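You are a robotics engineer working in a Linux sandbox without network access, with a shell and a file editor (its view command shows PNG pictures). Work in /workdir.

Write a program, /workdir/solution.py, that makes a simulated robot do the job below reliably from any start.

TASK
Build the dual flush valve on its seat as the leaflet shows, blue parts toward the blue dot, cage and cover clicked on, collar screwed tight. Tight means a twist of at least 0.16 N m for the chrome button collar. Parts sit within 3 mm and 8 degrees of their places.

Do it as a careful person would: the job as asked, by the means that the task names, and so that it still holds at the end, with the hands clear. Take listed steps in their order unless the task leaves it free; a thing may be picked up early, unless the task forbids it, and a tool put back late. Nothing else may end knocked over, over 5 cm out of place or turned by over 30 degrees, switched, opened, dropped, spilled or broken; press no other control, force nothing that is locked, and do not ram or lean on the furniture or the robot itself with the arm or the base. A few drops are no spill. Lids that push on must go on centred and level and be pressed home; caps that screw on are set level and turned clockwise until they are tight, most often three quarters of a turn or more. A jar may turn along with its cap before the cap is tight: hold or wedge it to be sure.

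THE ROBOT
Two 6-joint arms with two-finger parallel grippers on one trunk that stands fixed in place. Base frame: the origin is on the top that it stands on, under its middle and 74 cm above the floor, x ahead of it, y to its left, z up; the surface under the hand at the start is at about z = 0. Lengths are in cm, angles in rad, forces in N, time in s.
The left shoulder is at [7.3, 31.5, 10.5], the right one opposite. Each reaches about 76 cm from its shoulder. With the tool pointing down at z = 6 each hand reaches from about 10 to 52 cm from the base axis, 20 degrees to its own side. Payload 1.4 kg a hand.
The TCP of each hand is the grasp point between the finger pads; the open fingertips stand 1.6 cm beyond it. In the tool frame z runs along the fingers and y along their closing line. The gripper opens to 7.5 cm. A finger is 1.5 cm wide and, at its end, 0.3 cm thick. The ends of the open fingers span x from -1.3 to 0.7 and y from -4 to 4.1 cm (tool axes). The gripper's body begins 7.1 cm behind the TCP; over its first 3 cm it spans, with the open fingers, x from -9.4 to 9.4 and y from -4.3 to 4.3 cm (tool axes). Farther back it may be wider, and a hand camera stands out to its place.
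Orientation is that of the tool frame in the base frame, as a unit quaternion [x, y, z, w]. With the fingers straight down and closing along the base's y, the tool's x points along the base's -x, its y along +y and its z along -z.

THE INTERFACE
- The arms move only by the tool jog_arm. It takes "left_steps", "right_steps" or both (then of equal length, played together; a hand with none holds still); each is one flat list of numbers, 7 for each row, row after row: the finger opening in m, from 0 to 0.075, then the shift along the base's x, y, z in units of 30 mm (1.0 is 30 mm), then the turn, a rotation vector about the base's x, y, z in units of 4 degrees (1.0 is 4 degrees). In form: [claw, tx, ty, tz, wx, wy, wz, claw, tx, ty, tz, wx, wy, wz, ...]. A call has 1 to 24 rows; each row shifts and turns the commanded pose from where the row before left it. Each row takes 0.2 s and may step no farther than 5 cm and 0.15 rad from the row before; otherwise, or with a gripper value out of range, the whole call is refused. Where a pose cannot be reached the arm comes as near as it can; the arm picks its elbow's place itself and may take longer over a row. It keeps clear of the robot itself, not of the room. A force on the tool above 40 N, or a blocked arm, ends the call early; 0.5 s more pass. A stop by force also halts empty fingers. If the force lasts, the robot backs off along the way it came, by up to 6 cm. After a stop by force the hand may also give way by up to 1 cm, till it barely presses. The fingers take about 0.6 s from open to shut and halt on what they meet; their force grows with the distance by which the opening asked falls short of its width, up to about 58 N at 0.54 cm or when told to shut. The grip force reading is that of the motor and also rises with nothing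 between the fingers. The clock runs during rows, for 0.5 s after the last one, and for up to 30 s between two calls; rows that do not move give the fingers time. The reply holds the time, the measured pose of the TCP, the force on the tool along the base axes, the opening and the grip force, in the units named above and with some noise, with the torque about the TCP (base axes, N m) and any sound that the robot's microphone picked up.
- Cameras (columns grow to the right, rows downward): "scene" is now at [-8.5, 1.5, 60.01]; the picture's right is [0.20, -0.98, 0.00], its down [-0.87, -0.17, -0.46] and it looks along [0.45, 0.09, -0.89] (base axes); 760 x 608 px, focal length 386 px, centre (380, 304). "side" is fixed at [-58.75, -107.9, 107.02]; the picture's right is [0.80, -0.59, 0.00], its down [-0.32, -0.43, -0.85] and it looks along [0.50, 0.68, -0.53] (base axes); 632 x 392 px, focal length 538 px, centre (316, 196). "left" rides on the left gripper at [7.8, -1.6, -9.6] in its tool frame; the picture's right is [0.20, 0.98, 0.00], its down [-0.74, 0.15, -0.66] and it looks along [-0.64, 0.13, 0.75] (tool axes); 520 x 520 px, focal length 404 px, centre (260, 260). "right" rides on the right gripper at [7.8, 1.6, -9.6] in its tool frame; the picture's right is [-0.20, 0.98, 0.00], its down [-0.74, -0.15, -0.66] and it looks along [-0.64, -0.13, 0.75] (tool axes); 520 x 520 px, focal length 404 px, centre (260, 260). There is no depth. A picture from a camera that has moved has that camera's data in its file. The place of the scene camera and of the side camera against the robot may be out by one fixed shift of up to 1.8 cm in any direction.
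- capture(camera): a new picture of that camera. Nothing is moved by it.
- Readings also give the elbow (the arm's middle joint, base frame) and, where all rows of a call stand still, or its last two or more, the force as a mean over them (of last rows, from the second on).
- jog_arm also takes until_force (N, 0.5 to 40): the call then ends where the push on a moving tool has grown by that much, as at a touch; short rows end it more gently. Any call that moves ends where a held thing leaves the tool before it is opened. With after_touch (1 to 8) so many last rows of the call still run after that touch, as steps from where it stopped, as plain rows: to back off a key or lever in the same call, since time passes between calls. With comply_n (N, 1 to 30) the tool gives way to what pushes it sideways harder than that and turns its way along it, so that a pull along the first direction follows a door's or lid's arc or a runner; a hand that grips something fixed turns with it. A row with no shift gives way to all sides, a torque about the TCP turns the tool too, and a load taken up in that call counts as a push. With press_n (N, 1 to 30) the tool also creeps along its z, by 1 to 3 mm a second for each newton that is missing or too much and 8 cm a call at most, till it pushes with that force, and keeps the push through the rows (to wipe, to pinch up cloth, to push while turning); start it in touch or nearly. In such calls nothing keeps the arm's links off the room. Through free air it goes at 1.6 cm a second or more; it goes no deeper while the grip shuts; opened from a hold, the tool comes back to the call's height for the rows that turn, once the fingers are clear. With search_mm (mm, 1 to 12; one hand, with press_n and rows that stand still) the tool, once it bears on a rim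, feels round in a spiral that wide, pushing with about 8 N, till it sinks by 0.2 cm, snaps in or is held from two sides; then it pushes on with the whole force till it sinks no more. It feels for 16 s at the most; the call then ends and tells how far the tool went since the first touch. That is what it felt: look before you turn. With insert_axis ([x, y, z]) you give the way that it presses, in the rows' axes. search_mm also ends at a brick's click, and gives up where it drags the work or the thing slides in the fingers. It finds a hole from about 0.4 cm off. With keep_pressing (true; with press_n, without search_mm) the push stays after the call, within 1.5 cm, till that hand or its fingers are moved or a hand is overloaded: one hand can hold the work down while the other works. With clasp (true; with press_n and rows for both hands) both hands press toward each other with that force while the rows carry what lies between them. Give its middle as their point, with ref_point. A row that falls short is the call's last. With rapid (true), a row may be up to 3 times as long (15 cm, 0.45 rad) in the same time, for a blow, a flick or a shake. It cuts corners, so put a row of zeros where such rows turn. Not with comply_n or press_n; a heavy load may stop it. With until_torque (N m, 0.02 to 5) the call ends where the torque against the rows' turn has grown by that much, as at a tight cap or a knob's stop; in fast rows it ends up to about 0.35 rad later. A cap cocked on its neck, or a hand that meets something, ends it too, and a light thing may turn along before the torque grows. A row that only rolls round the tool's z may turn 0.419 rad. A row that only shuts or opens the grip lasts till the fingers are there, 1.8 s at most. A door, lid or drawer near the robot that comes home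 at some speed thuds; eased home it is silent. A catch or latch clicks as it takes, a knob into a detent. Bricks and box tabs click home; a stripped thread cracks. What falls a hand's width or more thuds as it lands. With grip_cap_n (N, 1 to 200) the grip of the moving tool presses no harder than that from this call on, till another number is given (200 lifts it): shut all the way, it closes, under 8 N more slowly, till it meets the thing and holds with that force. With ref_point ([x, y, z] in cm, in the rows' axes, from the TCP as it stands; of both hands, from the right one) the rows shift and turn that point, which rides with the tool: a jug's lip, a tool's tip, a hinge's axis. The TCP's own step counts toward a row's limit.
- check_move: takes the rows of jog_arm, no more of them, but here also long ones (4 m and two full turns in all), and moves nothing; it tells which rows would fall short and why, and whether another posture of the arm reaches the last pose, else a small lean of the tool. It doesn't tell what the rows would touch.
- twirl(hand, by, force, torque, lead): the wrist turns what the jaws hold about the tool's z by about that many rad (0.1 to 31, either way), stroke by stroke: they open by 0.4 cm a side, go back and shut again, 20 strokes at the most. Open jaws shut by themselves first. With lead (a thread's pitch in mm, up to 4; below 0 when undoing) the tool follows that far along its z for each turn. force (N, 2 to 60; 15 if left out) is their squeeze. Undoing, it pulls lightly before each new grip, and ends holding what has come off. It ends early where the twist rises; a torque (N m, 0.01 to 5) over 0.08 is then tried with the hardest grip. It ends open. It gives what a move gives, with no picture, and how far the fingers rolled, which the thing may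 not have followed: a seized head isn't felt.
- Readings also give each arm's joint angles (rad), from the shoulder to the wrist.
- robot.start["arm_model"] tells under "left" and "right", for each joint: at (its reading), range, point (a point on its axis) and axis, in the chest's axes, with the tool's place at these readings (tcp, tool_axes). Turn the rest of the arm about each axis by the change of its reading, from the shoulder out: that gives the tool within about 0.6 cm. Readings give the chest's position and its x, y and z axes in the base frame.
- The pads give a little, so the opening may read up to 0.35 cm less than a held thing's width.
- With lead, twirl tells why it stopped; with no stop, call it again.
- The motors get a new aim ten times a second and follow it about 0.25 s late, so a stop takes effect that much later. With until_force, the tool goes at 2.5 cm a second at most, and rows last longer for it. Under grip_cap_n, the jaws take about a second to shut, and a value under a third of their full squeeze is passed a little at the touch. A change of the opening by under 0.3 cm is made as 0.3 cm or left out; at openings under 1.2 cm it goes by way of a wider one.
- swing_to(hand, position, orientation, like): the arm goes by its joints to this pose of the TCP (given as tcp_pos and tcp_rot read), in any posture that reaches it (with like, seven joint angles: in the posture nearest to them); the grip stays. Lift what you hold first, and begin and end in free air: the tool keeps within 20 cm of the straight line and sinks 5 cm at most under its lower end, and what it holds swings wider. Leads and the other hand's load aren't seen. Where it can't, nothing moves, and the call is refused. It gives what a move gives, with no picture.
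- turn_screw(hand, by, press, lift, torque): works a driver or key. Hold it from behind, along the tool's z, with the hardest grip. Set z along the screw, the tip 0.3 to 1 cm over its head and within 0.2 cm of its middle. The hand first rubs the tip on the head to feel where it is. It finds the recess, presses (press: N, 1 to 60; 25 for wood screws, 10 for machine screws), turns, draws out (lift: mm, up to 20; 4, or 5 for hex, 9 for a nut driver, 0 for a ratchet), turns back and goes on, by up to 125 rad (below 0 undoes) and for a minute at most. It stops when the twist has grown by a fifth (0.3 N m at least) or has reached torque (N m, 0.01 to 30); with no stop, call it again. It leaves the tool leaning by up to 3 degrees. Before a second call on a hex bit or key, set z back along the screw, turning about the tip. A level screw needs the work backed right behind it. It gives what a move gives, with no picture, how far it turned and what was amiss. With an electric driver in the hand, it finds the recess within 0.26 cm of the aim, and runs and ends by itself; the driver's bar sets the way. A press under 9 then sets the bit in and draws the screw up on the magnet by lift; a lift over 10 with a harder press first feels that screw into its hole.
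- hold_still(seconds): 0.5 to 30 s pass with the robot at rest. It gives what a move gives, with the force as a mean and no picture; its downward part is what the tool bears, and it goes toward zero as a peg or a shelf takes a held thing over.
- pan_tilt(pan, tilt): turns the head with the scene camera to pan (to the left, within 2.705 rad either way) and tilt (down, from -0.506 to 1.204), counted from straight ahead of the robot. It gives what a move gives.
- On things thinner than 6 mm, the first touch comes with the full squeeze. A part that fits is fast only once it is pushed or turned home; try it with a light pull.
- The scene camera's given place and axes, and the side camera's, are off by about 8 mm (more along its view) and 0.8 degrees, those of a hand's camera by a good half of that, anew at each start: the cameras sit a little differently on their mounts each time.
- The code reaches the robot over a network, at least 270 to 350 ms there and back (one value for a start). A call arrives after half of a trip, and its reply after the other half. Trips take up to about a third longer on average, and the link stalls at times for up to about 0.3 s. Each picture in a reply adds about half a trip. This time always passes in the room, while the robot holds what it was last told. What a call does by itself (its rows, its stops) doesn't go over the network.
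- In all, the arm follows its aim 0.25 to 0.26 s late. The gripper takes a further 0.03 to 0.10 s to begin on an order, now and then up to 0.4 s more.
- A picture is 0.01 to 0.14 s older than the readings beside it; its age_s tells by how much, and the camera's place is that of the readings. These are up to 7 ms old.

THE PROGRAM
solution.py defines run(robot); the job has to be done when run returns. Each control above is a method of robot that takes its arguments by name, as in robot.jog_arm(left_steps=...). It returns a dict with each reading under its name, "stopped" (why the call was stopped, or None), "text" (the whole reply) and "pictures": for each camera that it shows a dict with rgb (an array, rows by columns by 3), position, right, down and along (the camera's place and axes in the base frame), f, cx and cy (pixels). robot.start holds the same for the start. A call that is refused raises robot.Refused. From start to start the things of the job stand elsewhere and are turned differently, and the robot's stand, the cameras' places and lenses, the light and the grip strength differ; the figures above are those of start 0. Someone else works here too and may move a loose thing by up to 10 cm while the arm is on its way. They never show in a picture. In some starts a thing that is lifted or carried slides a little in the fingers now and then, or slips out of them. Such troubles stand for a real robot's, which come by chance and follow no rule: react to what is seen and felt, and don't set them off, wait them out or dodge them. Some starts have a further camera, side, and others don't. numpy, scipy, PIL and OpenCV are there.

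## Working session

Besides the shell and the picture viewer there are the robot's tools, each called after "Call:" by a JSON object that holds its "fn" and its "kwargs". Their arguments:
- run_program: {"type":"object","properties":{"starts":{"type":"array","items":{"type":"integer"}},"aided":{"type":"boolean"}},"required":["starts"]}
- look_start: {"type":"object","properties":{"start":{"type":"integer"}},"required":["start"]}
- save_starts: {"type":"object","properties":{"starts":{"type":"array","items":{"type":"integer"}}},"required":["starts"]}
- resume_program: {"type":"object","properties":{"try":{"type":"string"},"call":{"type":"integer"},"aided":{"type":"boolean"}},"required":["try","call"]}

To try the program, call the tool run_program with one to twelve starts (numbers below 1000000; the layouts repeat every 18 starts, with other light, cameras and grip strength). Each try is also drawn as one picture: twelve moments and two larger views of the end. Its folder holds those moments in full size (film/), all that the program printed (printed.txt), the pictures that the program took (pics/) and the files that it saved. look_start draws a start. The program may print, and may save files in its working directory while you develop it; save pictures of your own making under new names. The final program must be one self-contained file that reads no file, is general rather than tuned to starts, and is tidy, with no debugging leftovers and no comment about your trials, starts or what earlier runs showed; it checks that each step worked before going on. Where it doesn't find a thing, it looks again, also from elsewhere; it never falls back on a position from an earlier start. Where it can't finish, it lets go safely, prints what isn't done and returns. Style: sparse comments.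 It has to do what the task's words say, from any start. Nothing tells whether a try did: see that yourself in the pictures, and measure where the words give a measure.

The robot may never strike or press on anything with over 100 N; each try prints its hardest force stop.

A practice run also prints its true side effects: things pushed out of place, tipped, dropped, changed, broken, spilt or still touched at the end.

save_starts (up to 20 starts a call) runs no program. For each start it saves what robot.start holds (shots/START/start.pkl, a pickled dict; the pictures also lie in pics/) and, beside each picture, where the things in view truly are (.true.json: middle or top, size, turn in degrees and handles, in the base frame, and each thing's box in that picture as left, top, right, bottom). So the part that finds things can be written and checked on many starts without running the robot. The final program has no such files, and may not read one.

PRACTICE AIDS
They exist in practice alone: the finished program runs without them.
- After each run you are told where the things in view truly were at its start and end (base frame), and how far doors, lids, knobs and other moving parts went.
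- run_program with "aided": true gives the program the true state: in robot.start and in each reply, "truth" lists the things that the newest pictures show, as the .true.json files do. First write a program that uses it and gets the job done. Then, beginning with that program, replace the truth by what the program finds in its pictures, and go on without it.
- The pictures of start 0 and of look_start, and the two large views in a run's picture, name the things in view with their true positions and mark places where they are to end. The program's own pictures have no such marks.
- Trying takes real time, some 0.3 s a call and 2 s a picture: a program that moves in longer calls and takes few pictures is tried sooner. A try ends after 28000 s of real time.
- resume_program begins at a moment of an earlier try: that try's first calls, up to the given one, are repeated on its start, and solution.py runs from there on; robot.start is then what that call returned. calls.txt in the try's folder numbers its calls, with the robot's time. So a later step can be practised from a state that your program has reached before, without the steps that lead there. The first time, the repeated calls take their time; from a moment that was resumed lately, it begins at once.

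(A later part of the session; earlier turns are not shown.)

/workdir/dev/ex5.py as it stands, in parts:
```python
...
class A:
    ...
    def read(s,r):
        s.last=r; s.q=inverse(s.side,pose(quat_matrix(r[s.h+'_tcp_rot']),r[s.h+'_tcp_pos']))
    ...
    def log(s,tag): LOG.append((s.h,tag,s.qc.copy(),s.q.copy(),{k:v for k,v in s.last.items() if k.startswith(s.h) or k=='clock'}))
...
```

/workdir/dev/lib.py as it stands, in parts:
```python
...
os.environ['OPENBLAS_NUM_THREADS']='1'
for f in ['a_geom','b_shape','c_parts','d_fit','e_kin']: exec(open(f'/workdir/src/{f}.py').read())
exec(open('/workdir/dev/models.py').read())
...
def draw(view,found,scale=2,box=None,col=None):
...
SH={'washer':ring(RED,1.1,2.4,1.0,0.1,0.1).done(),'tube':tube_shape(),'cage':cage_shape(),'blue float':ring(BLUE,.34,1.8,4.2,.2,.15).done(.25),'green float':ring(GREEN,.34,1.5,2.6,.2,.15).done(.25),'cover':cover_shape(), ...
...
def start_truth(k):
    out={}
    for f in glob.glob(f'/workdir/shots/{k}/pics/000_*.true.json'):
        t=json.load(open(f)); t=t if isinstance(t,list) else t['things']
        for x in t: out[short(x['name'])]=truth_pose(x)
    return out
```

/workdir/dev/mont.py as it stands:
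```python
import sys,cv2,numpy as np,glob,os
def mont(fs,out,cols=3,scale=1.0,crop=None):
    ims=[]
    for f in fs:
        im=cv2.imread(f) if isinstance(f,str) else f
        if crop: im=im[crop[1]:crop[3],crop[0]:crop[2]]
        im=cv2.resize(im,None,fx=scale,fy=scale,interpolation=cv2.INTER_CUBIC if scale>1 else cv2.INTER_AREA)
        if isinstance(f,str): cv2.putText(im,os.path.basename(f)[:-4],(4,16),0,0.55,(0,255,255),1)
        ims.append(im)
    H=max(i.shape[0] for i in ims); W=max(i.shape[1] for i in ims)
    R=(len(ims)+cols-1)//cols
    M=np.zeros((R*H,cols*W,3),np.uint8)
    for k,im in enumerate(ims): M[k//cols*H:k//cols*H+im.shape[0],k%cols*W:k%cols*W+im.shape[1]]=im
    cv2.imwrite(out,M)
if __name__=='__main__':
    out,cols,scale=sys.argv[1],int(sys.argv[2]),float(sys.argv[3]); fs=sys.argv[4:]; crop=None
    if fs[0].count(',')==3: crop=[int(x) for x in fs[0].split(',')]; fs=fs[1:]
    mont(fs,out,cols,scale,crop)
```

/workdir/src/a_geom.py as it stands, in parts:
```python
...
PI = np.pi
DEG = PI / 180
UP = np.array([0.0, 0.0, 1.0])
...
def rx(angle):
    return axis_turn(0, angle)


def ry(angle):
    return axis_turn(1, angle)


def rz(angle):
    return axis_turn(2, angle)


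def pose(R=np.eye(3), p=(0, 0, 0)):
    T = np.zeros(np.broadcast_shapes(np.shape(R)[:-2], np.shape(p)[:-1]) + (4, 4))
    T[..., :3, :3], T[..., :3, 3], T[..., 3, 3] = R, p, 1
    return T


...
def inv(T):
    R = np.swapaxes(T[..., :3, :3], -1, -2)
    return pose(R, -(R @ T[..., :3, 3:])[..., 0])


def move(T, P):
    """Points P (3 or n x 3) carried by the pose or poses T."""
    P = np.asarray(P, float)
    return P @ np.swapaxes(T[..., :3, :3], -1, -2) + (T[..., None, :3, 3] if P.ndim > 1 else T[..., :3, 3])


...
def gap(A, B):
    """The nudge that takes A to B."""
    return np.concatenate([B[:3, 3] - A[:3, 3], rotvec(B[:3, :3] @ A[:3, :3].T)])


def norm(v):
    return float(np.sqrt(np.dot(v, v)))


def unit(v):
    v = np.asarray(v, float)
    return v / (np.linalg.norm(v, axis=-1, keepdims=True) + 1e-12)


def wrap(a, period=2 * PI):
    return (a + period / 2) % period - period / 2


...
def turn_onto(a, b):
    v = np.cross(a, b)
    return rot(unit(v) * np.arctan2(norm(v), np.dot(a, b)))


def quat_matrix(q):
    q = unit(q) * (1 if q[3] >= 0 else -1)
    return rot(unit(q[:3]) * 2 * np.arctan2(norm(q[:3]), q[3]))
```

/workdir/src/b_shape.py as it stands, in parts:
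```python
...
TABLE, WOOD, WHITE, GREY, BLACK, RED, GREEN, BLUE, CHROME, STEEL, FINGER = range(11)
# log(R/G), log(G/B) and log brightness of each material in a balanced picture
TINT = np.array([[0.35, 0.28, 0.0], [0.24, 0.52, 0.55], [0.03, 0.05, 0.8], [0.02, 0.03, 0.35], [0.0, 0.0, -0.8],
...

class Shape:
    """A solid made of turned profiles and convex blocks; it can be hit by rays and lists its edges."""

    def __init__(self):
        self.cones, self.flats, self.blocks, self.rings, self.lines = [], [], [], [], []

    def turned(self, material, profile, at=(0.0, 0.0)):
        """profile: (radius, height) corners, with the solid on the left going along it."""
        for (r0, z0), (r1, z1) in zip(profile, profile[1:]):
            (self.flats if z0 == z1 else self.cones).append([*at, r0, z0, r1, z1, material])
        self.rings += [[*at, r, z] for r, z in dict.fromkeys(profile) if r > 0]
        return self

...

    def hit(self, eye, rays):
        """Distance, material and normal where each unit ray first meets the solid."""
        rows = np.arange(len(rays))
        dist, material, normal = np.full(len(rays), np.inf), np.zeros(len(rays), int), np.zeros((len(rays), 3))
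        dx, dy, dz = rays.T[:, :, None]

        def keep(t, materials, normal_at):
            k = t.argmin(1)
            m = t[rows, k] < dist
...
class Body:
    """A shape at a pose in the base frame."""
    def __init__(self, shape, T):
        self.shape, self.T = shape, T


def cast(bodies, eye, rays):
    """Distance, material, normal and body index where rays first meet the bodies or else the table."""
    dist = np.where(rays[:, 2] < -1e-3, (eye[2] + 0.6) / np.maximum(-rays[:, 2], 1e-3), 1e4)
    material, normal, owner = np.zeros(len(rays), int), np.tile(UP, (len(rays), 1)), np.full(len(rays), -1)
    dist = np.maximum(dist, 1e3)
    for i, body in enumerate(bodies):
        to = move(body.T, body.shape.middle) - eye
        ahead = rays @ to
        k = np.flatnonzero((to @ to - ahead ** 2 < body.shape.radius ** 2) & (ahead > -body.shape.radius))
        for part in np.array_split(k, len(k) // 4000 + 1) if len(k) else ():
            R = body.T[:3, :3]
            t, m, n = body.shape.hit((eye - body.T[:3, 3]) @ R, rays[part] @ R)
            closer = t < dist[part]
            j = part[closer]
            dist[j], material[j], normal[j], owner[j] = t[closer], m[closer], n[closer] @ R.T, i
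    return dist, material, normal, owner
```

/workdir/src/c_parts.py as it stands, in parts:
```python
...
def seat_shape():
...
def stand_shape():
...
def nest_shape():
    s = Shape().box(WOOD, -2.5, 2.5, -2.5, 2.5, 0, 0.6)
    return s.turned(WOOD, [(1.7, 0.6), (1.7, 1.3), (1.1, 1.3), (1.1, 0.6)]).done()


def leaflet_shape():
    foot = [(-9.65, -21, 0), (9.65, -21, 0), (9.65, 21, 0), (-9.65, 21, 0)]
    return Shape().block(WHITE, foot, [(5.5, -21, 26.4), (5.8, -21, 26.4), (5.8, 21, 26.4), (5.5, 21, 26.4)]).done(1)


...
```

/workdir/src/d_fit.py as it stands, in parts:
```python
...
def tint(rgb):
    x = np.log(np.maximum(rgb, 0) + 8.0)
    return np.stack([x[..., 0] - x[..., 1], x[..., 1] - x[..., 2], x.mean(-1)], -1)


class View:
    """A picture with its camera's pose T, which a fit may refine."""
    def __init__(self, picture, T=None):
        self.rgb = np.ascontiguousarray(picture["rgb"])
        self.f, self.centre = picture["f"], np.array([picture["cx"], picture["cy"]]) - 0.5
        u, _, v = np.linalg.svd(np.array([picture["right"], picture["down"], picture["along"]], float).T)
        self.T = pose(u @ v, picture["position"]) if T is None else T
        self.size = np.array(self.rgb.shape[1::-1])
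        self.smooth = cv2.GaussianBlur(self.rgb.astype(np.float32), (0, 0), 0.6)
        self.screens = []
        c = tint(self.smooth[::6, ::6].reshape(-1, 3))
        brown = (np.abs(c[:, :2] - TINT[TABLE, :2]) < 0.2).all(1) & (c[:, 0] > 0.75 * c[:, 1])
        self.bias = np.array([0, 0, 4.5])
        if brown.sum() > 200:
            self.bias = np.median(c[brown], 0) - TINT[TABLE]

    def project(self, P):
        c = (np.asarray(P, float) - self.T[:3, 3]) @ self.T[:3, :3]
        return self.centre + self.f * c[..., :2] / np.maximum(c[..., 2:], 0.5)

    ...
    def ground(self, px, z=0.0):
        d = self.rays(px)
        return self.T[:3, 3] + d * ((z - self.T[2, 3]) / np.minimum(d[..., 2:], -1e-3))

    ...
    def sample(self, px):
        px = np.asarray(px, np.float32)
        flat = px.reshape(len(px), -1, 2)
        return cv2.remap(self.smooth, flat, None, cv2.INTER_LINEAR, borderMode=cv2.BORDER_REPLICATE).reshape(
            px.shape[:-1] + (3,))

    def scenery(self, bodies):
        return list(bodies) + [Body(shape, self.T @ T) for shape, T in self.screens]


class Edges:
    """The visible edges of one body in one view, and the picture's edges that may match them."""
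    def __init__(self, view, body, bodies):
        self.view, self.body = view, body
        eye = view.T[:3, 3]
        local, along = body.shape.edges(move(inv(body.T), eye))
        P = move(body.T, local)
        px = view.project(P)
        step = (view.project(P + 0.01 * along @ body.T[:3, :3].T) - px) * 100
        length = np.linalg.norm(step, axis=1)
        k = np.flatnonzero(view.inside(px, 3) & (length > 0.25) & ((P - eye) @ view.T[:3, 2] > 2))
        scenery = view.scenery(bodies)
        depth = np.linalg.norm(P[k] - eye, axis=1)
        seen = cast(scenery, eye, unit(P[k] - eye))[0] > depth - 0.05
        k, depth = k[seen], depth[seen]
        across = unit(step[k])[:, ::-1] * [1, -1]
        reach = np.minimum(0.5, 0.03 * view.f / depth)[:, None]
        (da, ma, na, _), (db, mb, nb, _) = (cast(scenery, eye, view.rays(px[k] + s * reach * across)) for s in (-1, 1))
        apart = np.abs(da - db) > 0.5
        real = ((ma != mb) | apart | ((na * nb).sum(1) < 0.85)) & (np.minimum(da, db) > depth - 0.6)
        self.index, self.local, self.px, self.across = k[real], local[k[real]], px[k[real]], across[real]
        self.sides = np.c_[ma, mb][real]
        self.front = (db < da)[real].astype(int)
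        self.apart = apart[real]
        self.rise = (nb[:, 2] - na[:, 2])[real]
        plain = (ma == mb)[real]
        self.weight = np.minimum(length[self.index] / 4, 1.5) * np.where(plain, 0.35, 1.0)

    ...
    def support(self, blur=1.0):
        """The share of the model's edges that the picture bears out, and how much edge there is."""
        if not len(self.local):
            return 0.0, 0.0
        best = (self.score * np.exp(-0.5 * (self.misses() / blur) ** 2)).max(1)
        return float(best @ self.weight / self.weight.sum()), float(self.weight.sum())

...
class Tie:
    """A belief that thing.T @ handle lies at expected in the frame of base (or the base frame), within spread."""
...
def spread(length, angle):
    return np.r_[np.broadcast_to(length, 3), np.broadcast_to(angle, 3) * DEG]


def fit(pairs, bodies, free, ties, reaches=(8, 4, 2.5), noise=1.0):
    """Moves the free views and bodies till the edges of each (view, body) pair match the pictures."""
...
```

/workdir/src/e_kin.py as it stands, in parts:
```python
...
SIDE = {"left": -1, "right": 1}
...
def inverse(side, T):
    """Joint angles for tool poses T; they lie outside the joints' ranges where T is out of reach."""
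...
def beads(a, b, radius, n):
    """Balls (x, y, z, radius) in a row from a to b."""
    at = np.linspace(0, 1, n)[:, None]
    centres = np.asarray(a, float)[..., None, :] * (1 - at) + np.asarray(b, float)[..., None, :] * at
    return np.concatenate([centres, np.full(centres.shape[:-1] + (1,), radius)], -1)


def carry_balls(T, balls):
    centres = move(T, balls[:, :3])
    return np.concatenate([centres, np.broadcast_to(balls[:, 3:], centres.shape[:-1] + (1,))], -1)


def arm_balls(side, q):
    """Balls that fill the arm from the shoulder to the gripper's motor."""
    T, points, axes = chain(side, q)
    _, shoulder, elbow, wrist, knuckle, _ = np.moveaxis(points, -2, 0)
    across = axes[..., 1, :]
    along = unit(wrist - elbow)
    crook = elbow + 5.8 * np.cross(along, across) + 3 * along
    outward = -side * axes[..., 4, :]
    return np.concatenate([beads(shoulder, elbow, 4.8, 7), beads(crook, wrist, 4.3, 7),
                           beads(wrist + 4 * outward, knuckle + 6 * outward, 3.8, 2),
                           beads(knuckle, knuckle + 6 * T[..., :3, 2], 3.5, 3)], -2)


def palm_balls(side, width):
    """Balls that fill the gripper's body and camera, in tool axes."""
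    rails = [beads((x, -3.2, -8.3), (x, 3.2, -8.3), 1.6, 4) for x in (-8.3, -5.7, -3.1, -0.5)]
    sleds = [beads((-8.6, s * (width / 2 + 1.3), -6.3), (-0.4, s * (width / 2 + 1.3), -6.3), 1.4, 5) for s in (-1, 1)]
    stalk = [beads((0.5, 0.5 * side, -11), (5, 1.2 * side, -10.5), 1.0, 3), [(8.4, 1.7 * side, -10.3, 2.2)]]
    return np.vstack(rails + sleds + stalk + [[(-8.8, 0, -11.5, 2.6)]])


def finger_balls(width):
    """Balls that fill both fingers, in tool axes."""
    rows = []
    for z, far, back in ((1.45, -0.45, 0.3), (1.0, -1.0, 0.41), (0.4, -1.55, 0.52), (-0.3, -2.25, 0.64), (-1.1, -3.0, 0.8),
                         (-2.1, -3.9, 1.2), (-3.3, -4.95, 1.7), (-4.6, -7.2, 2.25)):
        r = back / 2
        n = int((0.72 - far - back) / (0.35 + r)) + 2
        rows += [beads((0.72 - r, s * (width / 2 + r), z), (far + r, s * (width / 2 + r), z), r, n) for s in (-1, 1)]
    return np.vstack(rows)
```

View /workdir/v/a.png

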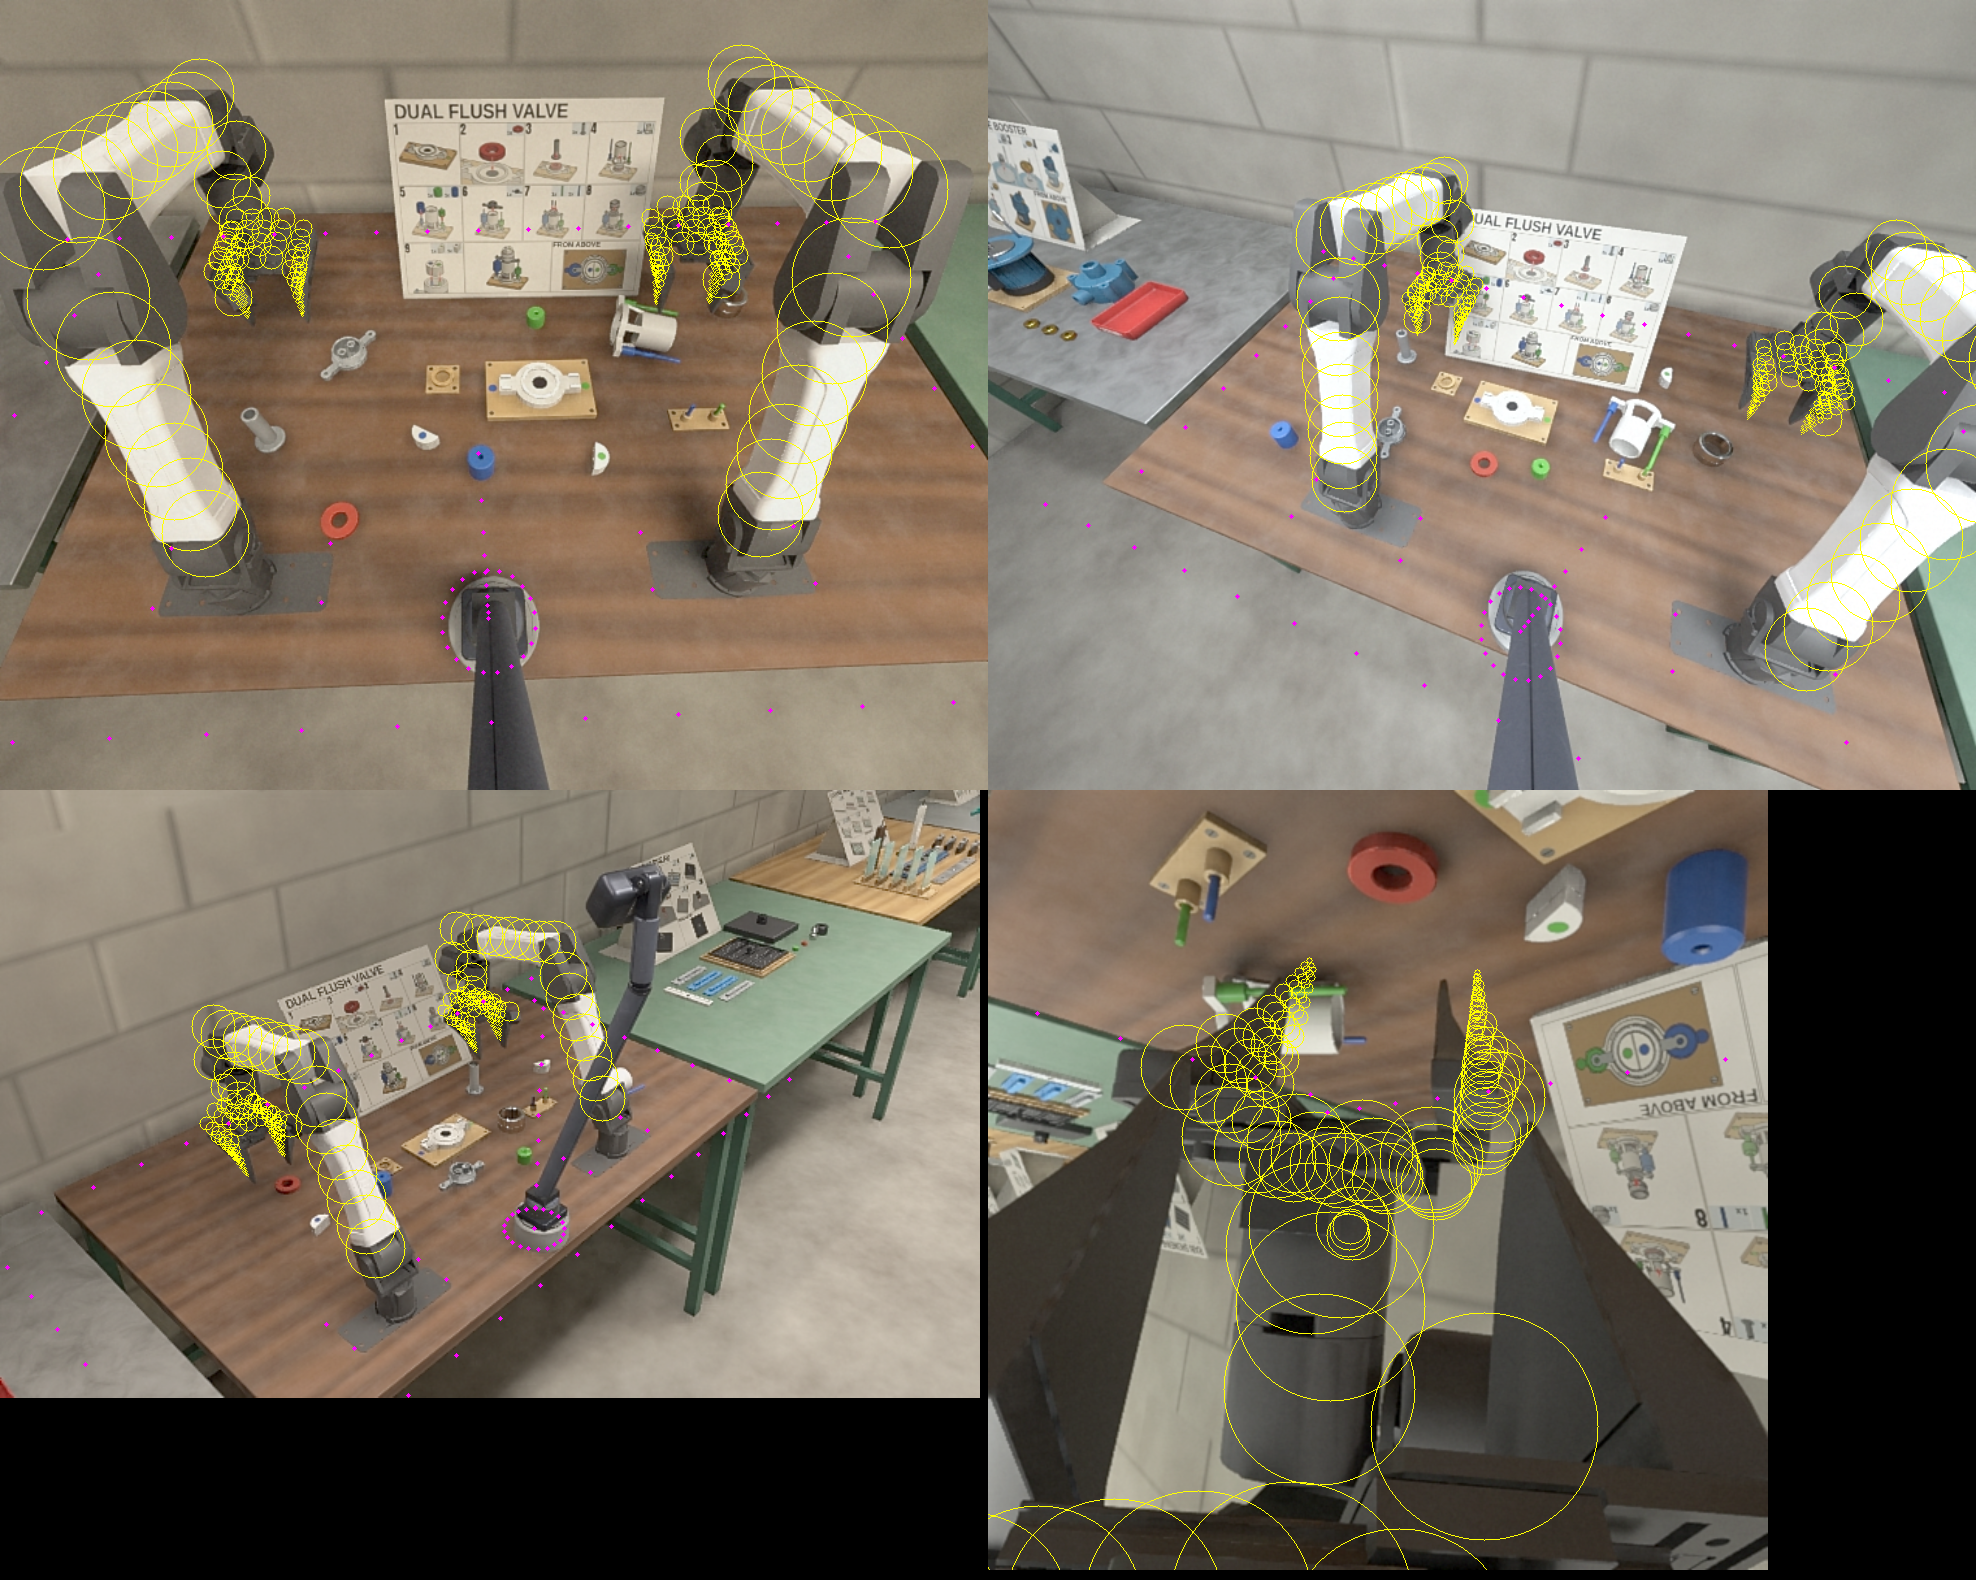

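```bash
cd /workdir; python - <<'E'
s=open('src/b_shape.py').read()
a=s.index("# log(R/G)"); b=s.index("class Shape:")
s=s[:a]+'''# log(R/G), log(G/B) and log brightness of each material in a picture balanced on the table
TINT = np.array([[0.35, 0.28, 0.0], [0.3, 0.52, 0.4], [0.1, 0.1, 0.68], [0.09, 0.09, 0.25], [0.12, 0.1, -0.7],
                 [1.02, 0.28, -0.3], [-0.46, 0.9, -0.05], [-0.38, -0.5, -0.15], [0.2, 0.18, 0.0], [0.12, 0.1, 0.1],
                 [0.13, 0.12, -0.6]])


'''+s[b:]
s=s.replace('''        self.rings += [[*at, r, z] for r, z in dict.fromkeys(profile) if r > 0]
''','''        self.rings += [[*at, r, z] for r, z in dict.fromkeys(profile) if r > 0]
''')
s=s.replace('''    def hit(self, eye, rays):''','''    def distance(self, P):
        """About how far points P lie outside the solid, taking its bores as filled."""
        d = np.full(len(P), np.inf)
        for x, y, r0, z0, r1, z1, _ in self.cones[self.cones[:, 5] > self.cones[:, 3]]:
            out, over = np.hypot(P[:, 0] - x, P[:, 1] - y) - max(r0, r1), np.abs(P[:, 2] - (z0 + z1) / 2) - (z1 - z0) / 2
            d = np.minimum(d, np.where((out > 0) & (over > 0), np.hypot(out, over), np.maximum(out, over)))
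        for planes, _ in self.blocks:
            d = np.minimum(d, (P @ planes[:, :3].T + planes[:, 3]).max(1))
        return d

    def hit(self, eye, rays):''')
s=s.replace('''        self.shape, self.T = shape, T

''','''        self.shape, self.T = shape, T

    def middle(self):
        return move(self.T, self.shape.middle)

''')
s=s.replace('''    dist = np.where(rays[:, 2] < -1e-3, (eye[2] + 0.6) / np.maximum(-rays[:, 2], 1e-3), 1e4)
    material, normal, owner = np.zeros(len(rays), int), np.tile(UP, (len(rays), 1)), np.full(len(rays), -1)
    dist = np.maximum(dist, 1e3)
''','''    dist, material = np.full(len(rays), 1e3), np.full(len(rays), TABLE)
    normal, owner = np.tile(UP, (len(rays), 1)), np.full(len(rays), -1)
''').replace("to = move(body.T, body.shape.middle) - eye","to = body.middle() - eye")
open('src/b_shape.py','w').write(s)
s=open('src/d_fit.py').read()
s=s.replace("        self.screens = []\n","        self.screens, self.balls = [], np.zeros((0, 4))\n")
s=s.replace('''    def scenery(self, bodies):''','''    def hidden(self, P):
        """Which points lie behind the robot's links."""
        eye = self.T[:3, 3]
        rays, to = unit(P - eye), self.balls[:, :3] - eye
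        ahead = rays @ to.T
        near = (to ** 2).sum(1) - ahead ** 2 < self.balls[:, 3] ** 2
        return (near & (ahead > 0) & (ahead < np.linalg.norm(P - eye, axis=1)[:, None])).any(1)

    def scenery(self, bodies):''')
s=s.replace("        scenery = view.scenery(bodies)\n","        k = k[~view.hidden(P[k])]\n        scenery = view.scenery(bodies)\n")
open('src/d_fit.py','w').write(s)
s=open('src/e_kin.py').read()
s=s.replace("    crook = elbow + 5.8 * np.cross(along, across) + 3 * along\n","    crook = elbow + 5.5 * np.cross(along, across) + 1.5 * along\n")
s=s.replace("(-4.6, -7.2, 2.25)","(-4.6, -7.6, 2.25)").replace("beads((-8.6, s * (width / 2 + 1.3), -6.3)","beads((-9.2, s * (width / 2 + 1.3), -6.3)")
open('src/e_kin.py','w').write(s)
E
cat >> src/c_parts.py <<'E'
class Thing(Body):
    """Something on the table: T is where it is believed to be, or None. It rests on the table turned by one of lies."""

    def __init__(self, name, shape, colour, turns, lies=()):
        super().__init__(shape, None)
        self.name, self.colour, self.turns = name, colour, turns
        self.rests = []
        for R in (np.eye(3), *lies):
            middle = R @ shape.middle
            self.rests.append(pose(R, (-middle[0], -middle[1], -(shape.points @ R[2]).min())))

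    def rest(self):
        return min(self.rests, key=lambda R: norm(R[2, :3] - self.T[2, :3]))


E
cat > src/f_find.py <<'E'
# ---------------------------------------------------------------- finding things

def likeness(c, material, level=0.0):
    """How well tints c go with a face of this material; level runs from -1 (upright) to 1 (facing up)."""
    want = TINT[material]
    d = np.linalg.norm(c[..., :2] - want[:2], axis=-1) / (0.07 + 0.36 * norm(want[:2]))
    light = c[..., 2] - want[2] - 0.28 * level
    if material == TABLE:
        light = np.maximum(light, 0) * 1.1
    elif material == CHROME:
        d, light = (d * 0.7, np.minimum(light, 0) * 1.5) if level > 0 else (d * 0.5, np.maximum(light + 0.1, 0) * 1.2)
    return 1 / (1 + (d * d + (light / 0.42) ** 2) ** 2)


def table_mask(view, bodies):
    """The pixels that show the table and neither the robot nor one of the bodies."""
    c = tint(cv2.resize(view.smooth, None, fx=0.25, fy=0.25, interpolation=cv2.INTER_AREA)) - view.bias
    px = np.stack(np.meshgrid(np.arange(c.shape[1]), np.arange(c.shape[0])), -1) * 4 + 1.5
    near = (np.abs(view.ground(px)[..., :2] - (30, 0)) < (50, 110)).all(-1)
    brown = cv2.erode(((likeness(c, TABLE) > 0.8) & near).astype(np.uint8), np.ones((3, 3)))
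    count, labels, stats, _ = cv2.connectedComponentsWithStats(brown)
    mask = np.zeros(view.rgb.shape[:2], np.uint8)
    large = np.isin(labels, 1 + np.flatnonzero(stats[1:, 4] > 150))
    if large.any():
        cv2.fillConvexPoly(mask, cv2.convexHull(px[large].astype(np.int32)), 1)
    for body in view.scenery(bodies):
        P = move(body.T, body.shape.points)
        P = P[(P - view.T[:3, 3]) @ view.T[:3, 2] > 2]
        if len(P) > 2:
            outline = cv2.convexHull(view.project(P).astype(np.int32))
            cv2.fillConvexPoly(mask, outline, 0)
            cv2.polylines(mask, [outline], True, 0, 3)
    for ball in view.balls:
        to = ball[:3] - view.T[:3, 3]
        if to @ view.T[:3, 2] > ball[3]:
            rim = np.c_[np.cos(np.arange(12) * PI / 6), np.sin(np.arange(12) * PI / 6), np.zeros(12)]
            rim = ball[:3] + ball[3] * rim @ turn_onto(UP, unit(to)).T
            cv2.fillConvexPoly(mask, view.project(rim).astype(np.int32), 0)
    return mask > 0


def blobs(view, mask, thing):
    """Middles and sizes (in pixels) of patches in the thing's colour that are large enough to be it."""
    c = tint(view.smooth) - view.bias
    colour = WHITE if thing.colour == CHROME else thing.colour
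    patch = np.maximum(likeness(c, colour, 1), likeness(c, colour, -0.5)) > 0.5
    count, _, stats, middles = cv2.connectedComponentsWithStats(
        cv2.morphologyEx((patch & mask).astype(np.uint8), cv2.MORPH_CLOSE, np.ones((3, 3))))
    found = []
    for (x, y, w, h, area), middle in zip(stats[1:], middles[1:]):
        scale = view.f / norm(view.ground(middle, 1.0) - view.T[:3, 3])
        least = 0.012 if thing.colour == CHROME else 0.06
        if area > max(5, least * (thing.shape.radius * scale) ** 2) and max(w, h) < 24 * scale:
            found.append((area / scale ** 2, np.array([x + w / 2, y + h / 2]), max(w, h) / 2))
    return [b[1:] for b in sorted(found, key=lambda b: -b[0])[:14]]


def colour_matches(view, mask, thing, rest, middle, size):
    """Poses of the thing, resting near a patch, with how well the picture's colours bear each out."""
    height = move(rest, thing.shape.middle)[2]
    spot = view.ground(middle, height)
    scale = view.f / ((spot - view.T[:3, 3]) @ view.T[:3, 2])
    radius = thing.shape.radius * scale
    step = max(1.0, radius / 18)
    n = int(1.2 * radius / step) + 4
    m = n + int((abs(size - 0.8 * radius) + 0.3 * radius) / step) + 2
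    small, wide = (middle + step * np.stack(np.meshgrid(g, g), -1) for g in (np.arange(-n, n + 1), np.arange(-m, m + 1)))
    c = tint(view.sample(wide)) - view.bias
    clear = cv2.remap(mask.astype(np.uint8), wide.astype(np.float32), None, cv2.INTER_NEAREST) > 0
    maps, found = {}, []

    def mean_likeness(where, material, level):
        if (material, level) not in maps:
            maps[material, level] = np.where(clear, likeness(c, material, level), 0.4).astype(np.float32)
        return cv2.matchTemplate(maps[material, level], where.astype(np.float32), cv2.TM_CCORR) / where.sum()

    upright = abs(rest[2, 2]) > 0.99
    count = (1 if thing.turns == 0 else 24 // thing.turns) if upright else 24
    rays = view.rays(small.reshape(-1, 2))
    for yaw in np.arange(count) * 15 * DEG:
        T = pose(rz(yaw), spot * [1, 1, 0]) @ rest
        _, material, normal, owner = (a.reshape(small.shape[:2] + a.shape[1:]) for a in cast([Body(thing.shape, T)], view.T[:3, 3], rays))
        inside = (owner >= 0).astype(np.uint8)
        around = cv2.dilate(inside, np.ones((7, 7))) > cv2.dilate(inside, np.ones((3, 3)))
        faces = [(around, TABLE, 0)] + [((inside > 0) & (material == k) & ((normal[..., 2] > 0.45) == (level > 0)), k, level)
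                                        for k in np.unique(material[inside > 0]) for level in (-1, 1)]
        faces = [(np.sqrt(face[0].sum()), mean_likeness(*face)) for face in faces if face[0].sum() > 3]
        score = np.exp(sum(w * np.log(0.15 + 0.85 * np.maximum(s, 0)) for w, s in faces) / sum(w for w, _ in faces))
        row, column = np.unravel_index(score.argmax(), score.shape)
        found.append((score[row, column], pose(rz(yaw), view.ground(wide[row + n, column + n], height) * [1, 1, 0]) @ rest))
    return found


def on_table(thing, rest, slack=2.0):
    return Tie(thing, spread((slack, slack, 0.01), (0.05, 0.05, 15)), handle=inv(rest))


def find(view, thing, bodies, rests=None, near=None):
    """The pose of a thing on the table that goes best with the picture, and how well it does."""
    mask = table_mask(view, bodies)
    found = []
    for middle, size in blobs(view, mask, thing):
        if near is None or norm((view.ground(middle, 1.0) - near)[:2]) < 18:
            for rest in rests or thing.rests:
                matches = sorted(colour_matches(view, mask, thing, rest, middle, size), key=lambda m: -m[0])
                found += [(score, T, rest) for score, T in matches[:2]]
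    best = 0.0, None
    for score, T, rest in sorted(found, key=lambda m: -m[0])[:5]:
        body = Body(thing.shape, T)
        px = max(3.0, 0.35 * view.f / norm(body.middle() - view.T[:3, 3]))
        edges, _ = fit([(view, body)], bodies + [body], [body], [on_table(body, rest)], (px, 3, 2))
        best = max(best, (score * np.sqrt(edges[0].support()[0]), body.T), key=lambda b: b[0])
    return best


def find_leaflet(view, leaflet, bodies):
    """The leaflet's pose, from where its pale face meets the table."""
    c = tint(view.smooth) - view.bias
    face = cv2.GaussianBlur(likeness(c, WHITE, 0.3) - likeness(c, TABLE), (0, 0), 1.5)
    x, y, yaw = (g.ravel() for g in np.meshgrid(np.arange(42, 76, 0.7), np.arange(-45, 46, 1.0), np.arange(-24, 25, 2) * DEG))
    T = pose(rz(yaw), np.c_[x, y, 0 * x])
    along = np.linspace(-20, 20, 11)
    probes = ([(-9.2, a, 0.8) for a in along] + [(-9.65 + 0.58 * z, 20.2 * s, z) for z in (2, 5) for s in (-1, 1)],
              [(-10.8, a, 0) for a in along] + [(-9.65 + 0.58 * z, 22.2 * s, z) for z in (2, 5) for s in (-1, 1)])
    inner, outer = (np.clip(view.project(move(T, P)), 0, view.size - 1).astype(int) for P in probes)
    score = (face[inner[..., 1], inner[..., 0]] - face[outer[..., 1], outer[..., 0]]).mean(1) / 2
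    body = Body(leaflet.shape, T[score.argmax()])
    fit([(view, body)], bodies + [body], [body], [on_table(body, np.eye(4))], (5, 3))
    return score.max(), body.T


E
cd dev; sed -i "s/'d_fit','e_kin'\]/'d_fit','e_kin','f_find']/" lib.py; cat > t15.py <<'E'
from lib import *
def things():
    return [Thing('seat',seat_shape(),WOOD,1),Thing('stand',stand_shape(),WOOD,2),Thing('nest',nest_shape(),WOOD,4),
      Thing('cage',SH['cage'],WHITE,1,[rx(-95*DEG),rx(95*DEG),rx(PI)]),Thing('washer',SH['washer'],RED,0),Thing('blue float',SH['blue float'],BLUE,0,[rx(PI/2)]),Thing('green float',SH['green float'],GREEN,0,[rx(PI/2)]),
      Thing('blue button',SH['blue button'],WHITE,1,[rx(PI),ry(PI/2),ry(-PI/2)]),Thing('green button',SH['green button'],WHITE,1,[rx(PI),ry(PI/2),ry(-PI/2)]),
      Thing('cover',SH['cover'],GREY,2,[rx(PI)]),Thing('tube',SH['tube'],GREY,0,[rx(98.5*DEG),rx(PI)]),Thing('collar',SH['collar'],CHROME,0,[rx(PI),rx(PI/2)])]
def robot_balls(st):
    out=[beads((0,0,1),(0,0,3),4.2,2),beads((0,0,6),(-14,0,45),2.5,10)]
    for h,s in SIDE.items():
        T=pose(quat_matrix(st[h+'_tcp_rot']),st[h+'_tcp_pos']); q=inverse(s,T); w=st[h+'_gripper_width']
        out+=[arm_balls(s,q),carry_balls(T,palm_balls(s,w)),carry_balls(T,finger_balls(w)),beads((6,-30*s,1),(6,-30*s,8),4.5,3),beads((6,-37*s,0),(6,-23*s,0),4.2,6)]
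    return np.vstack(out)+[0,0,0,0.8]
ims=[]
for k in map(int,sys.argv[1:]):
    st=pickle.load(open(f'../shots/{k}/start.pkl','rb')); v=View(st['pictures']['scene']); tr=start_truth(k); v.balls=robot_balls(st)
    t0=time.time(); known=[]; line=''
    lf=Thing('leaflet',leaflet_shape(),WHITE,1); sc,lf.T=find_leaflet(v,lf,[]); known.append(lf)
    line+=f"leaf {sc:.2f} {gap(tr['leaflet'],lf.T)[[0,1,5]]*[1,1,57] if 'leaflet' in tr else lf.T[:2,3]}"
    for t in things():
        sc,T=find(v,t,known,t.rests[1:2] if t.name=='cage' else t.rests[:1])
        bad=''
        if T is not None and t.name in tr:
            d=gap(tr[t.name],T)
            if norm(d[:2])>3: bad='WRONG'
            elif t.turns and abs(wrap(d[5],2*PI/t.turns))>0.2: bad='YAW%.0f'%(d[5]*57)
        line+=f" {t.name[:3]+t.name[-2:]} {sc:.2f}{bad}"
        if sc>0.35: t.T=T; known.append(t)
    print(k,line,'%.1fs'%(time.time()-t0))
    im=draw(v,[Edges(v,b,known) for b in known],1,(0,0,760,520)); im[~table_mask(v,[])[:520]]//=2; ims.append(im)
mont(ims[:6],'../v/a.png',3)
E
python t15.py $(seq 0 17)
```

```text
0 leaf 0.88 [56.24 24.43] seaat 0.09 stand 0.51 nesst 0.28 cagge 0.58 waser 0.00 bluat 0.63 great 0.69 bluon 0.62WRONG greon 0.53WRONG cover 0.64 tubbe 0.76 colar 0.63 4.1s
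1 leaf 0.64 [1.56 0.26 0.37] seaat 0.59 stand 0.46 nesst 0.60 cagge 0.50 waser 0.75 bluat 0.74 great 0.77 bluon 0.79 greon 0.40WRONG cover 0.69 tubbe 0.74 colar 0.56 4.2s
2 leaf 0.78 [0.92 0.17 0.83] seaat 0.14 stand 0.48 nesst 0.31 cagge 0.43 waser 0.74 bluat 0.76 great 0.77 bluon 0.81 greon 0.78 cover 0.71 tubbe 0.70 colar 0.53 4.7s
3 leaf 0.75 [-1.44 -0.54 -0.64] seaat 0.10 stand 0.41 nesst 0.51 cagge 0.60 waser 0.73 bluat 0.63 great 0.81 bluon 0.77 greon 0.64 cover 0.62 tubbe 0.75 colar 0.52 4.9s
4 leaf 0.64 [ 0.01  1.95 -0.38] seaat 0.49 stand 0.51 nesst 0.59 cagge 0.60 waser 0.78 bluat 0.59 great 0.80 bluon 0.69 greon 0.75 cover 0.70 tubbe 0.74 colar 0.52 4.5s
5 leaf 0.60 [ 1.25 -2.6   0.48] seaat 0.61 stand 0.47 nesst 0.56 cagge 0.57 waser 0.83 bluat 0.80 great 0.72 bluon 0.75 greon 0.84 cover 0.32WRONG tubbe 0.77 colar 0.45 4.9s
6 leaf 0.78 [66.2  21.36] seaat 0.11 stand 0.49 nesst 0.22 cagge 0.62 waser 0.70 bluat 0.71 great 0.80 bluon 0.83 greon 0.77 cover 0.67 tubbe 0.34WRONG colar 0.63 4.3s
7 leaf 0.84 [ 0.36 -0.6   1.08] seaat 0.10 stand 0.46 nesst 0.32 cagge 0.65 waser 0.73 bluat 0.75 great 0.82 bluon 0.75 greon 0.71 cover 0.58 tubbe 0.76 colar 0.54 4.5s
8 leaf 0.80 [1.42 0.91 0.45] seaat 0.52 stand 0.50 nesst 0.69 cagge 0.67 waser 0.81 bluat 0.72 great 0.81 bluon 0.60WRONG greon 0.46WRONG cover 0.57 tubbe 0.70 colar 0.56 5.0s
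9 leaf 0.80 [ 0.57  1.62 -0.26] seaat 0.16 stand 0.11 nesst 0.23 cagge 0.56 waser 0.78 bluat 0.47 great 0.12WRONG bluon 0.70 greon 0.72 cover 0.62 tubbe 0.77 colar 0.51 5.0s
10 leaf 0.87 [ 0.2  -0.37 -0.38] seaat 0.21 stand 0.48 nesst 0.35 cagge 0.63 waser 0.83 bluat 0.76 great 0.80 bluon 0.80 greon 0.83 cover 0.73 tubbe 0.76 colar 0.63 5.3s
11 leaf 0.88 [ 63.69 -30.26] seaat 0.12 stand 0.12 nesst 0.14 cagge 0.20WRONG waser 0.78 bluat 0.71 great 0.10WRONG bluon 0.66WRONG greon 0.49WRONG cover 0.69 tubbe 0.77 colar 0.65 5.2s
12 leaf 0.81 [ 0.99  0.02 -0.3 ] seaat 0.17 stand 0.14 nesst 0.33 cagge 0.52 waser 0.70 bluat 0.74 great 0.76 bluon 0.65 greon 0.72 cover 0.65 tubbe 0.77 colar 0.57 5.3s
13 leaf 0.94 [ 1.4  -0.58 -0.34] seaat 0.18 stand 0.47 nesst 0.23 cagge 0.61 waser 0.77 bluat 0.73 great 0.83 bluon 0.72 greon 0.73 cover 0.68 tubbe 0.81 colar 0.63 5.4s
14 leaf 0.56 [0.13 0.42 1.38] seaat 0.54 stand 0.51 nesst 0.58 cagge 0.55 waser 0.80 bluat 0.73 great 0.76 bluon 0.80 greon 0.81 cover 0.60 tubbe 0.75 colar 0.63 4.5s
15 leaf 0.83 [0.16 0.12 0.3 ] seaat 0.13 stand 0.30 nesst 0.64 cagge 0.61 waser 0.76 bluat 0.50 great 0.80 bluon 0.74 greon 0.79 cover 0.33WRONG tubbe 0.74 colar 0.53 4.8s
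16 leaf 0.76 [1.87 2.18 0.85] seaat 0.15 stand 0.52 nesst 0.28 cagge 0.75 waser 0.80 bluat 0.62 great 0.82 bluon 0.62 greon 0.54WRONG cover 0.64 tubbe 0.70 colar 0.30 5.2s
17 leaf 0.78 [-2.79 -1.21 -0.59] seaat 0.22 stand 0.45 nesst 0.19 cagge 0.50 waser 0.79 bluat 0.69 great 0.79 bluon 0.56WRONG greon 0.51WRONG cover 0.37WRONG tubbe 0.57 colar 0.62 5.1s
```

View /workdir/v/a.png

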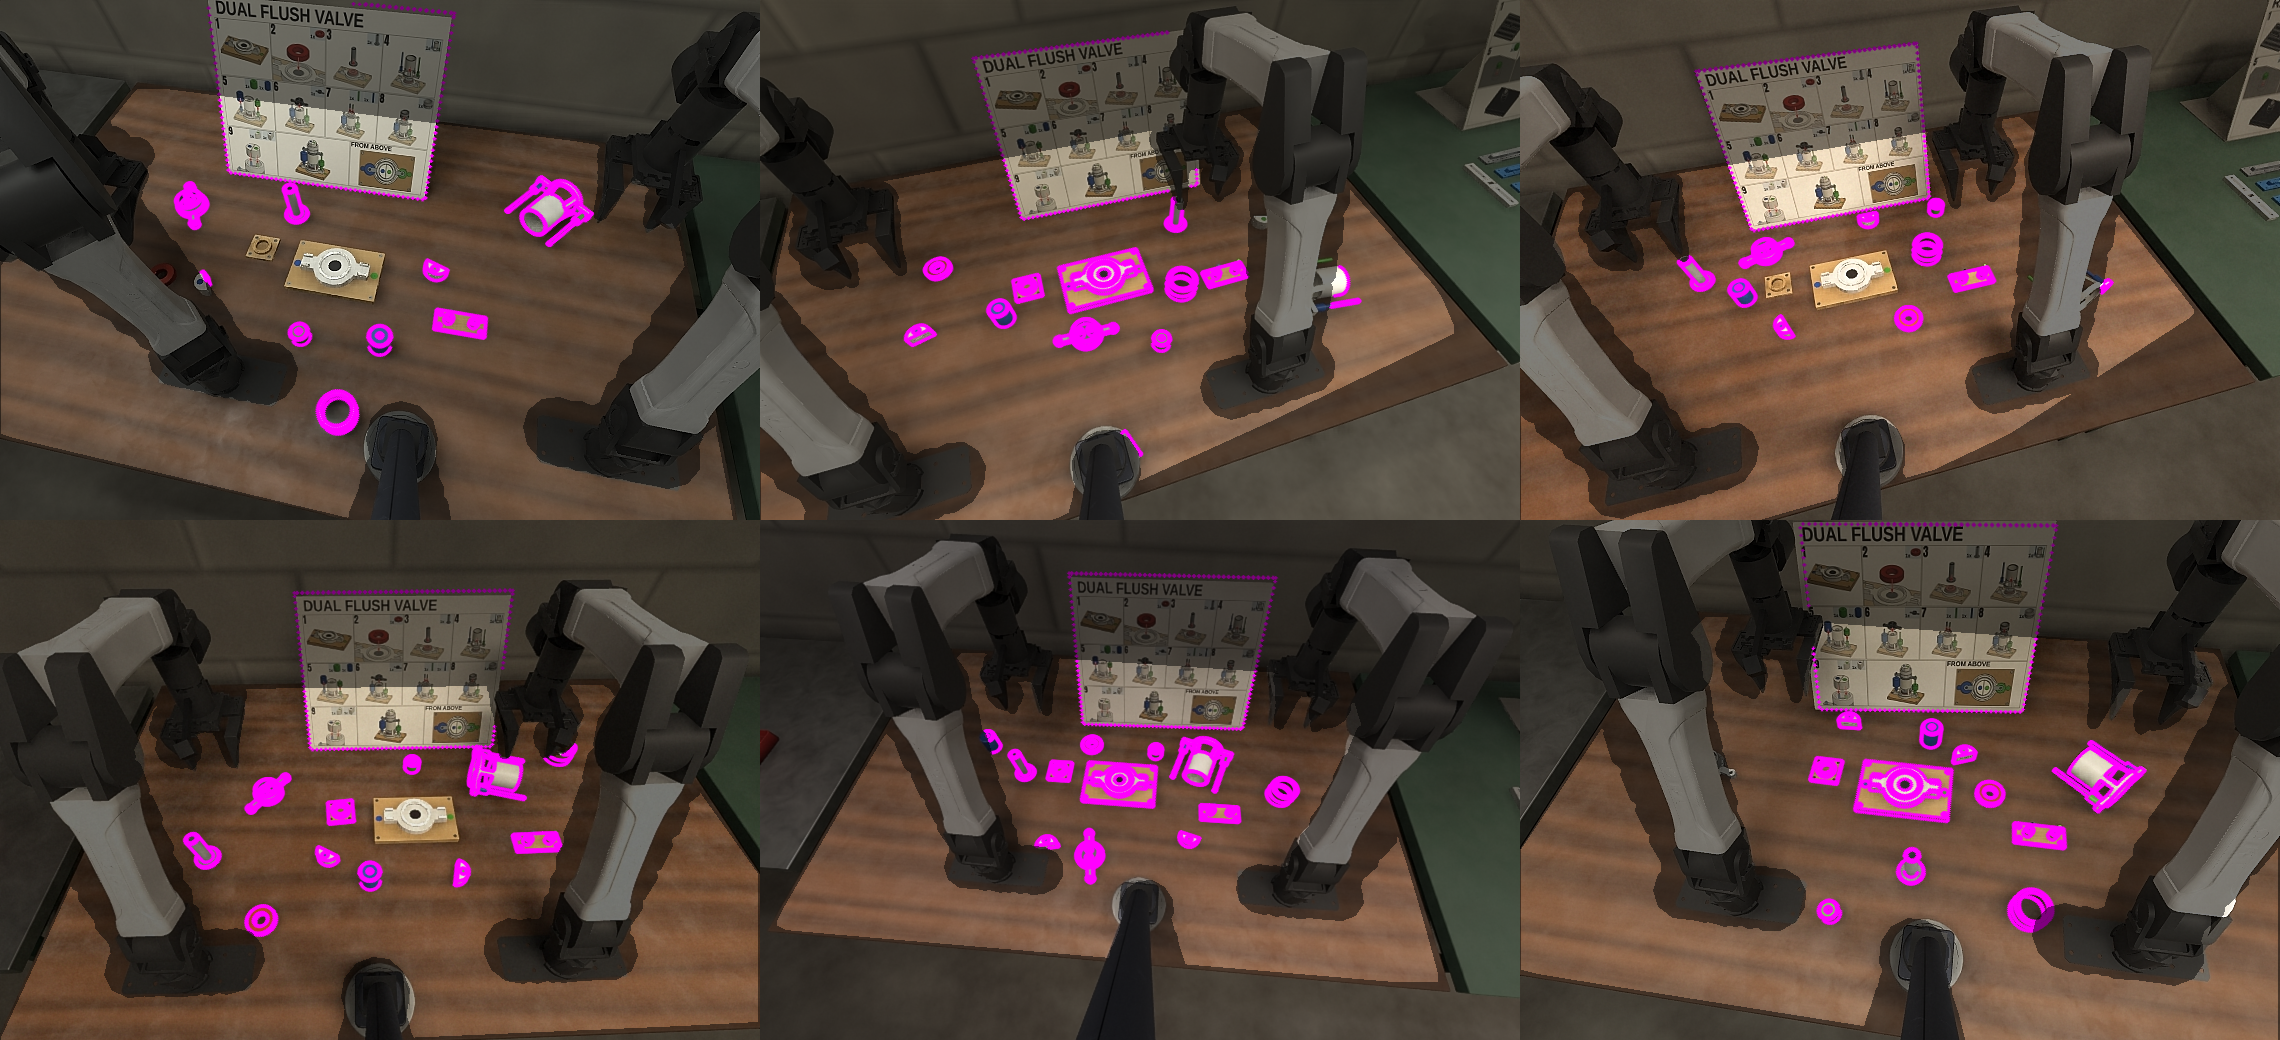

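```bash
cd /workdir/dev; cat > t16.py <<'E'
from lib import *
for k in (0,2,3,6,9,11,13,17,1,5):
    st=pickle.load(open(f'../shots/{k}/start.pkl','rb')); v=View(st['pictures']['scene']); tr=start_truth(k)
    c=tint(v.smooth)-v.bias; m=table_mask(v,[]); x=c[m]
    w=x[(x[:,1]>0.4)&(x[:,2]>0.3)&(x[:,0]>0.1)]; t=x[likeness(x,TABLE)>0.5]
    print(k,len(w),np.percentile(w,[10,50,90],axis=0).T.ravel(),'table',np.percentile(t,[2,50,98],axis=0).T.ravel())
S=pickle.load(open('../runs/006_start5/shots.pkl','rb'))
for i in (0,10,24):
    v=View(S[i]['pic']); x=(tint(v.smooth)-v.bias)[:200].reshape(-1,3)
    w=x[(x[:,1]>0.4)&(x[:,2]>0.3)&(x[:,0]>0.1)]; t=x[likeness(x,TABLE)>0.5]
    print(i,len(w),np.percentile(w,[10,50,90],axis=0).T.ravel(),'table',np.percentile(t,[2,50,98],axis=0).T.ravel())
E
python t16.py
```

```text
0 2162 [0.28 0.3  0.31 0.41 0.43 0.45 0.39 0.5  0.58] table [ 0.24  0.35  0.4   0.19  0.28  0.36 -0.45 -0.    0.2 ]
2 1525 [0.26 0.28 0.29 0.41 0.43 0.46 0.39 0.53 0.59] table [ 0.22  0.35  0.41  0.18  0.28  0.38 -0.6  -0.02  0.27]
3 1674 [0.25 0.27 0.28 0.41 0.43 0.47 0.41 0.53 0.61] table [ 0.25  0.35  0.4   0.19  0.28  0.37 -0.59 -0.    0.26]
6 1890 [0.28 0.29 0.3  0.41 0.44 0.47 0.4  0.51 0.59] table [ 0.24  0.35  0.41  0.2   0.29  0.38 -0.6  -0.05  0.25]
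9 1395 [0.29 0.3  0.31 0.41 0.45 0.47 0.38 0.51 0.58] table [ 0.22  0.35  0.41  0.19  0.28  0.37 -0.47  0.    0.22]
11 1087 [0.24 0.27 0.29 0.4  0.42 0.45 0.4  0.51 0.58] table [ 0.26  0.35  0.42  0.19  0.28  0.37 -0.4   0.    0.22]
13 1552 [0.25 0.28 0.29 0.41 0.42 0.45 0.4  0.52 0.59] table [ 0.24  0.35  0.41  0.2   0.28  0.38 -0.37  0.    0.14]
17 1515 [0.28 0.29 0.3  0.41 0.44 0.46 0.4  0.5  0.58] table [ 0.25  0.35  0.41  0.2   0.28  0.38 -0.38  0.    0.23]
1 1754 [0.28 0.29 0.3  0.41 0.44 0.46 0.38 0.47 0.53] table [ 0.21  0.35  0.4   0.19  0.28  0.37 -0.57 -0.03  0.27]
5 2327 [0.28 0.29 0.3  0.41 0.44 0.47 0.36 0.44 0.51] table [ 0.21  0.35  0.41  0.19  0.28  0.38 -0.63 -0.01  0.3 ]
0 10005 [0.27 0.28 0.28 0.41 0.44 0.46 0.4  0.49 0.55] table [ 0.28  0.35  0.38  0.22  0.28  0.42 -0.37  0.08  0.22]
10 6841 [0.27 0.28 0.29 0.4  0.41 0.43 0.43 0.58 0.65] table [ 0.3   0.34  0.39  0.22  0.27  0.36 -0.18  0.06  0.26]
24 1895 [0.29 0.31 0.31 0.41 0.46 0.48 0.52 0.57 0.63] table [ 0.18  0.35  0.44  0.16  0.28  0.44 -1.04 -0.01  0.35]
```

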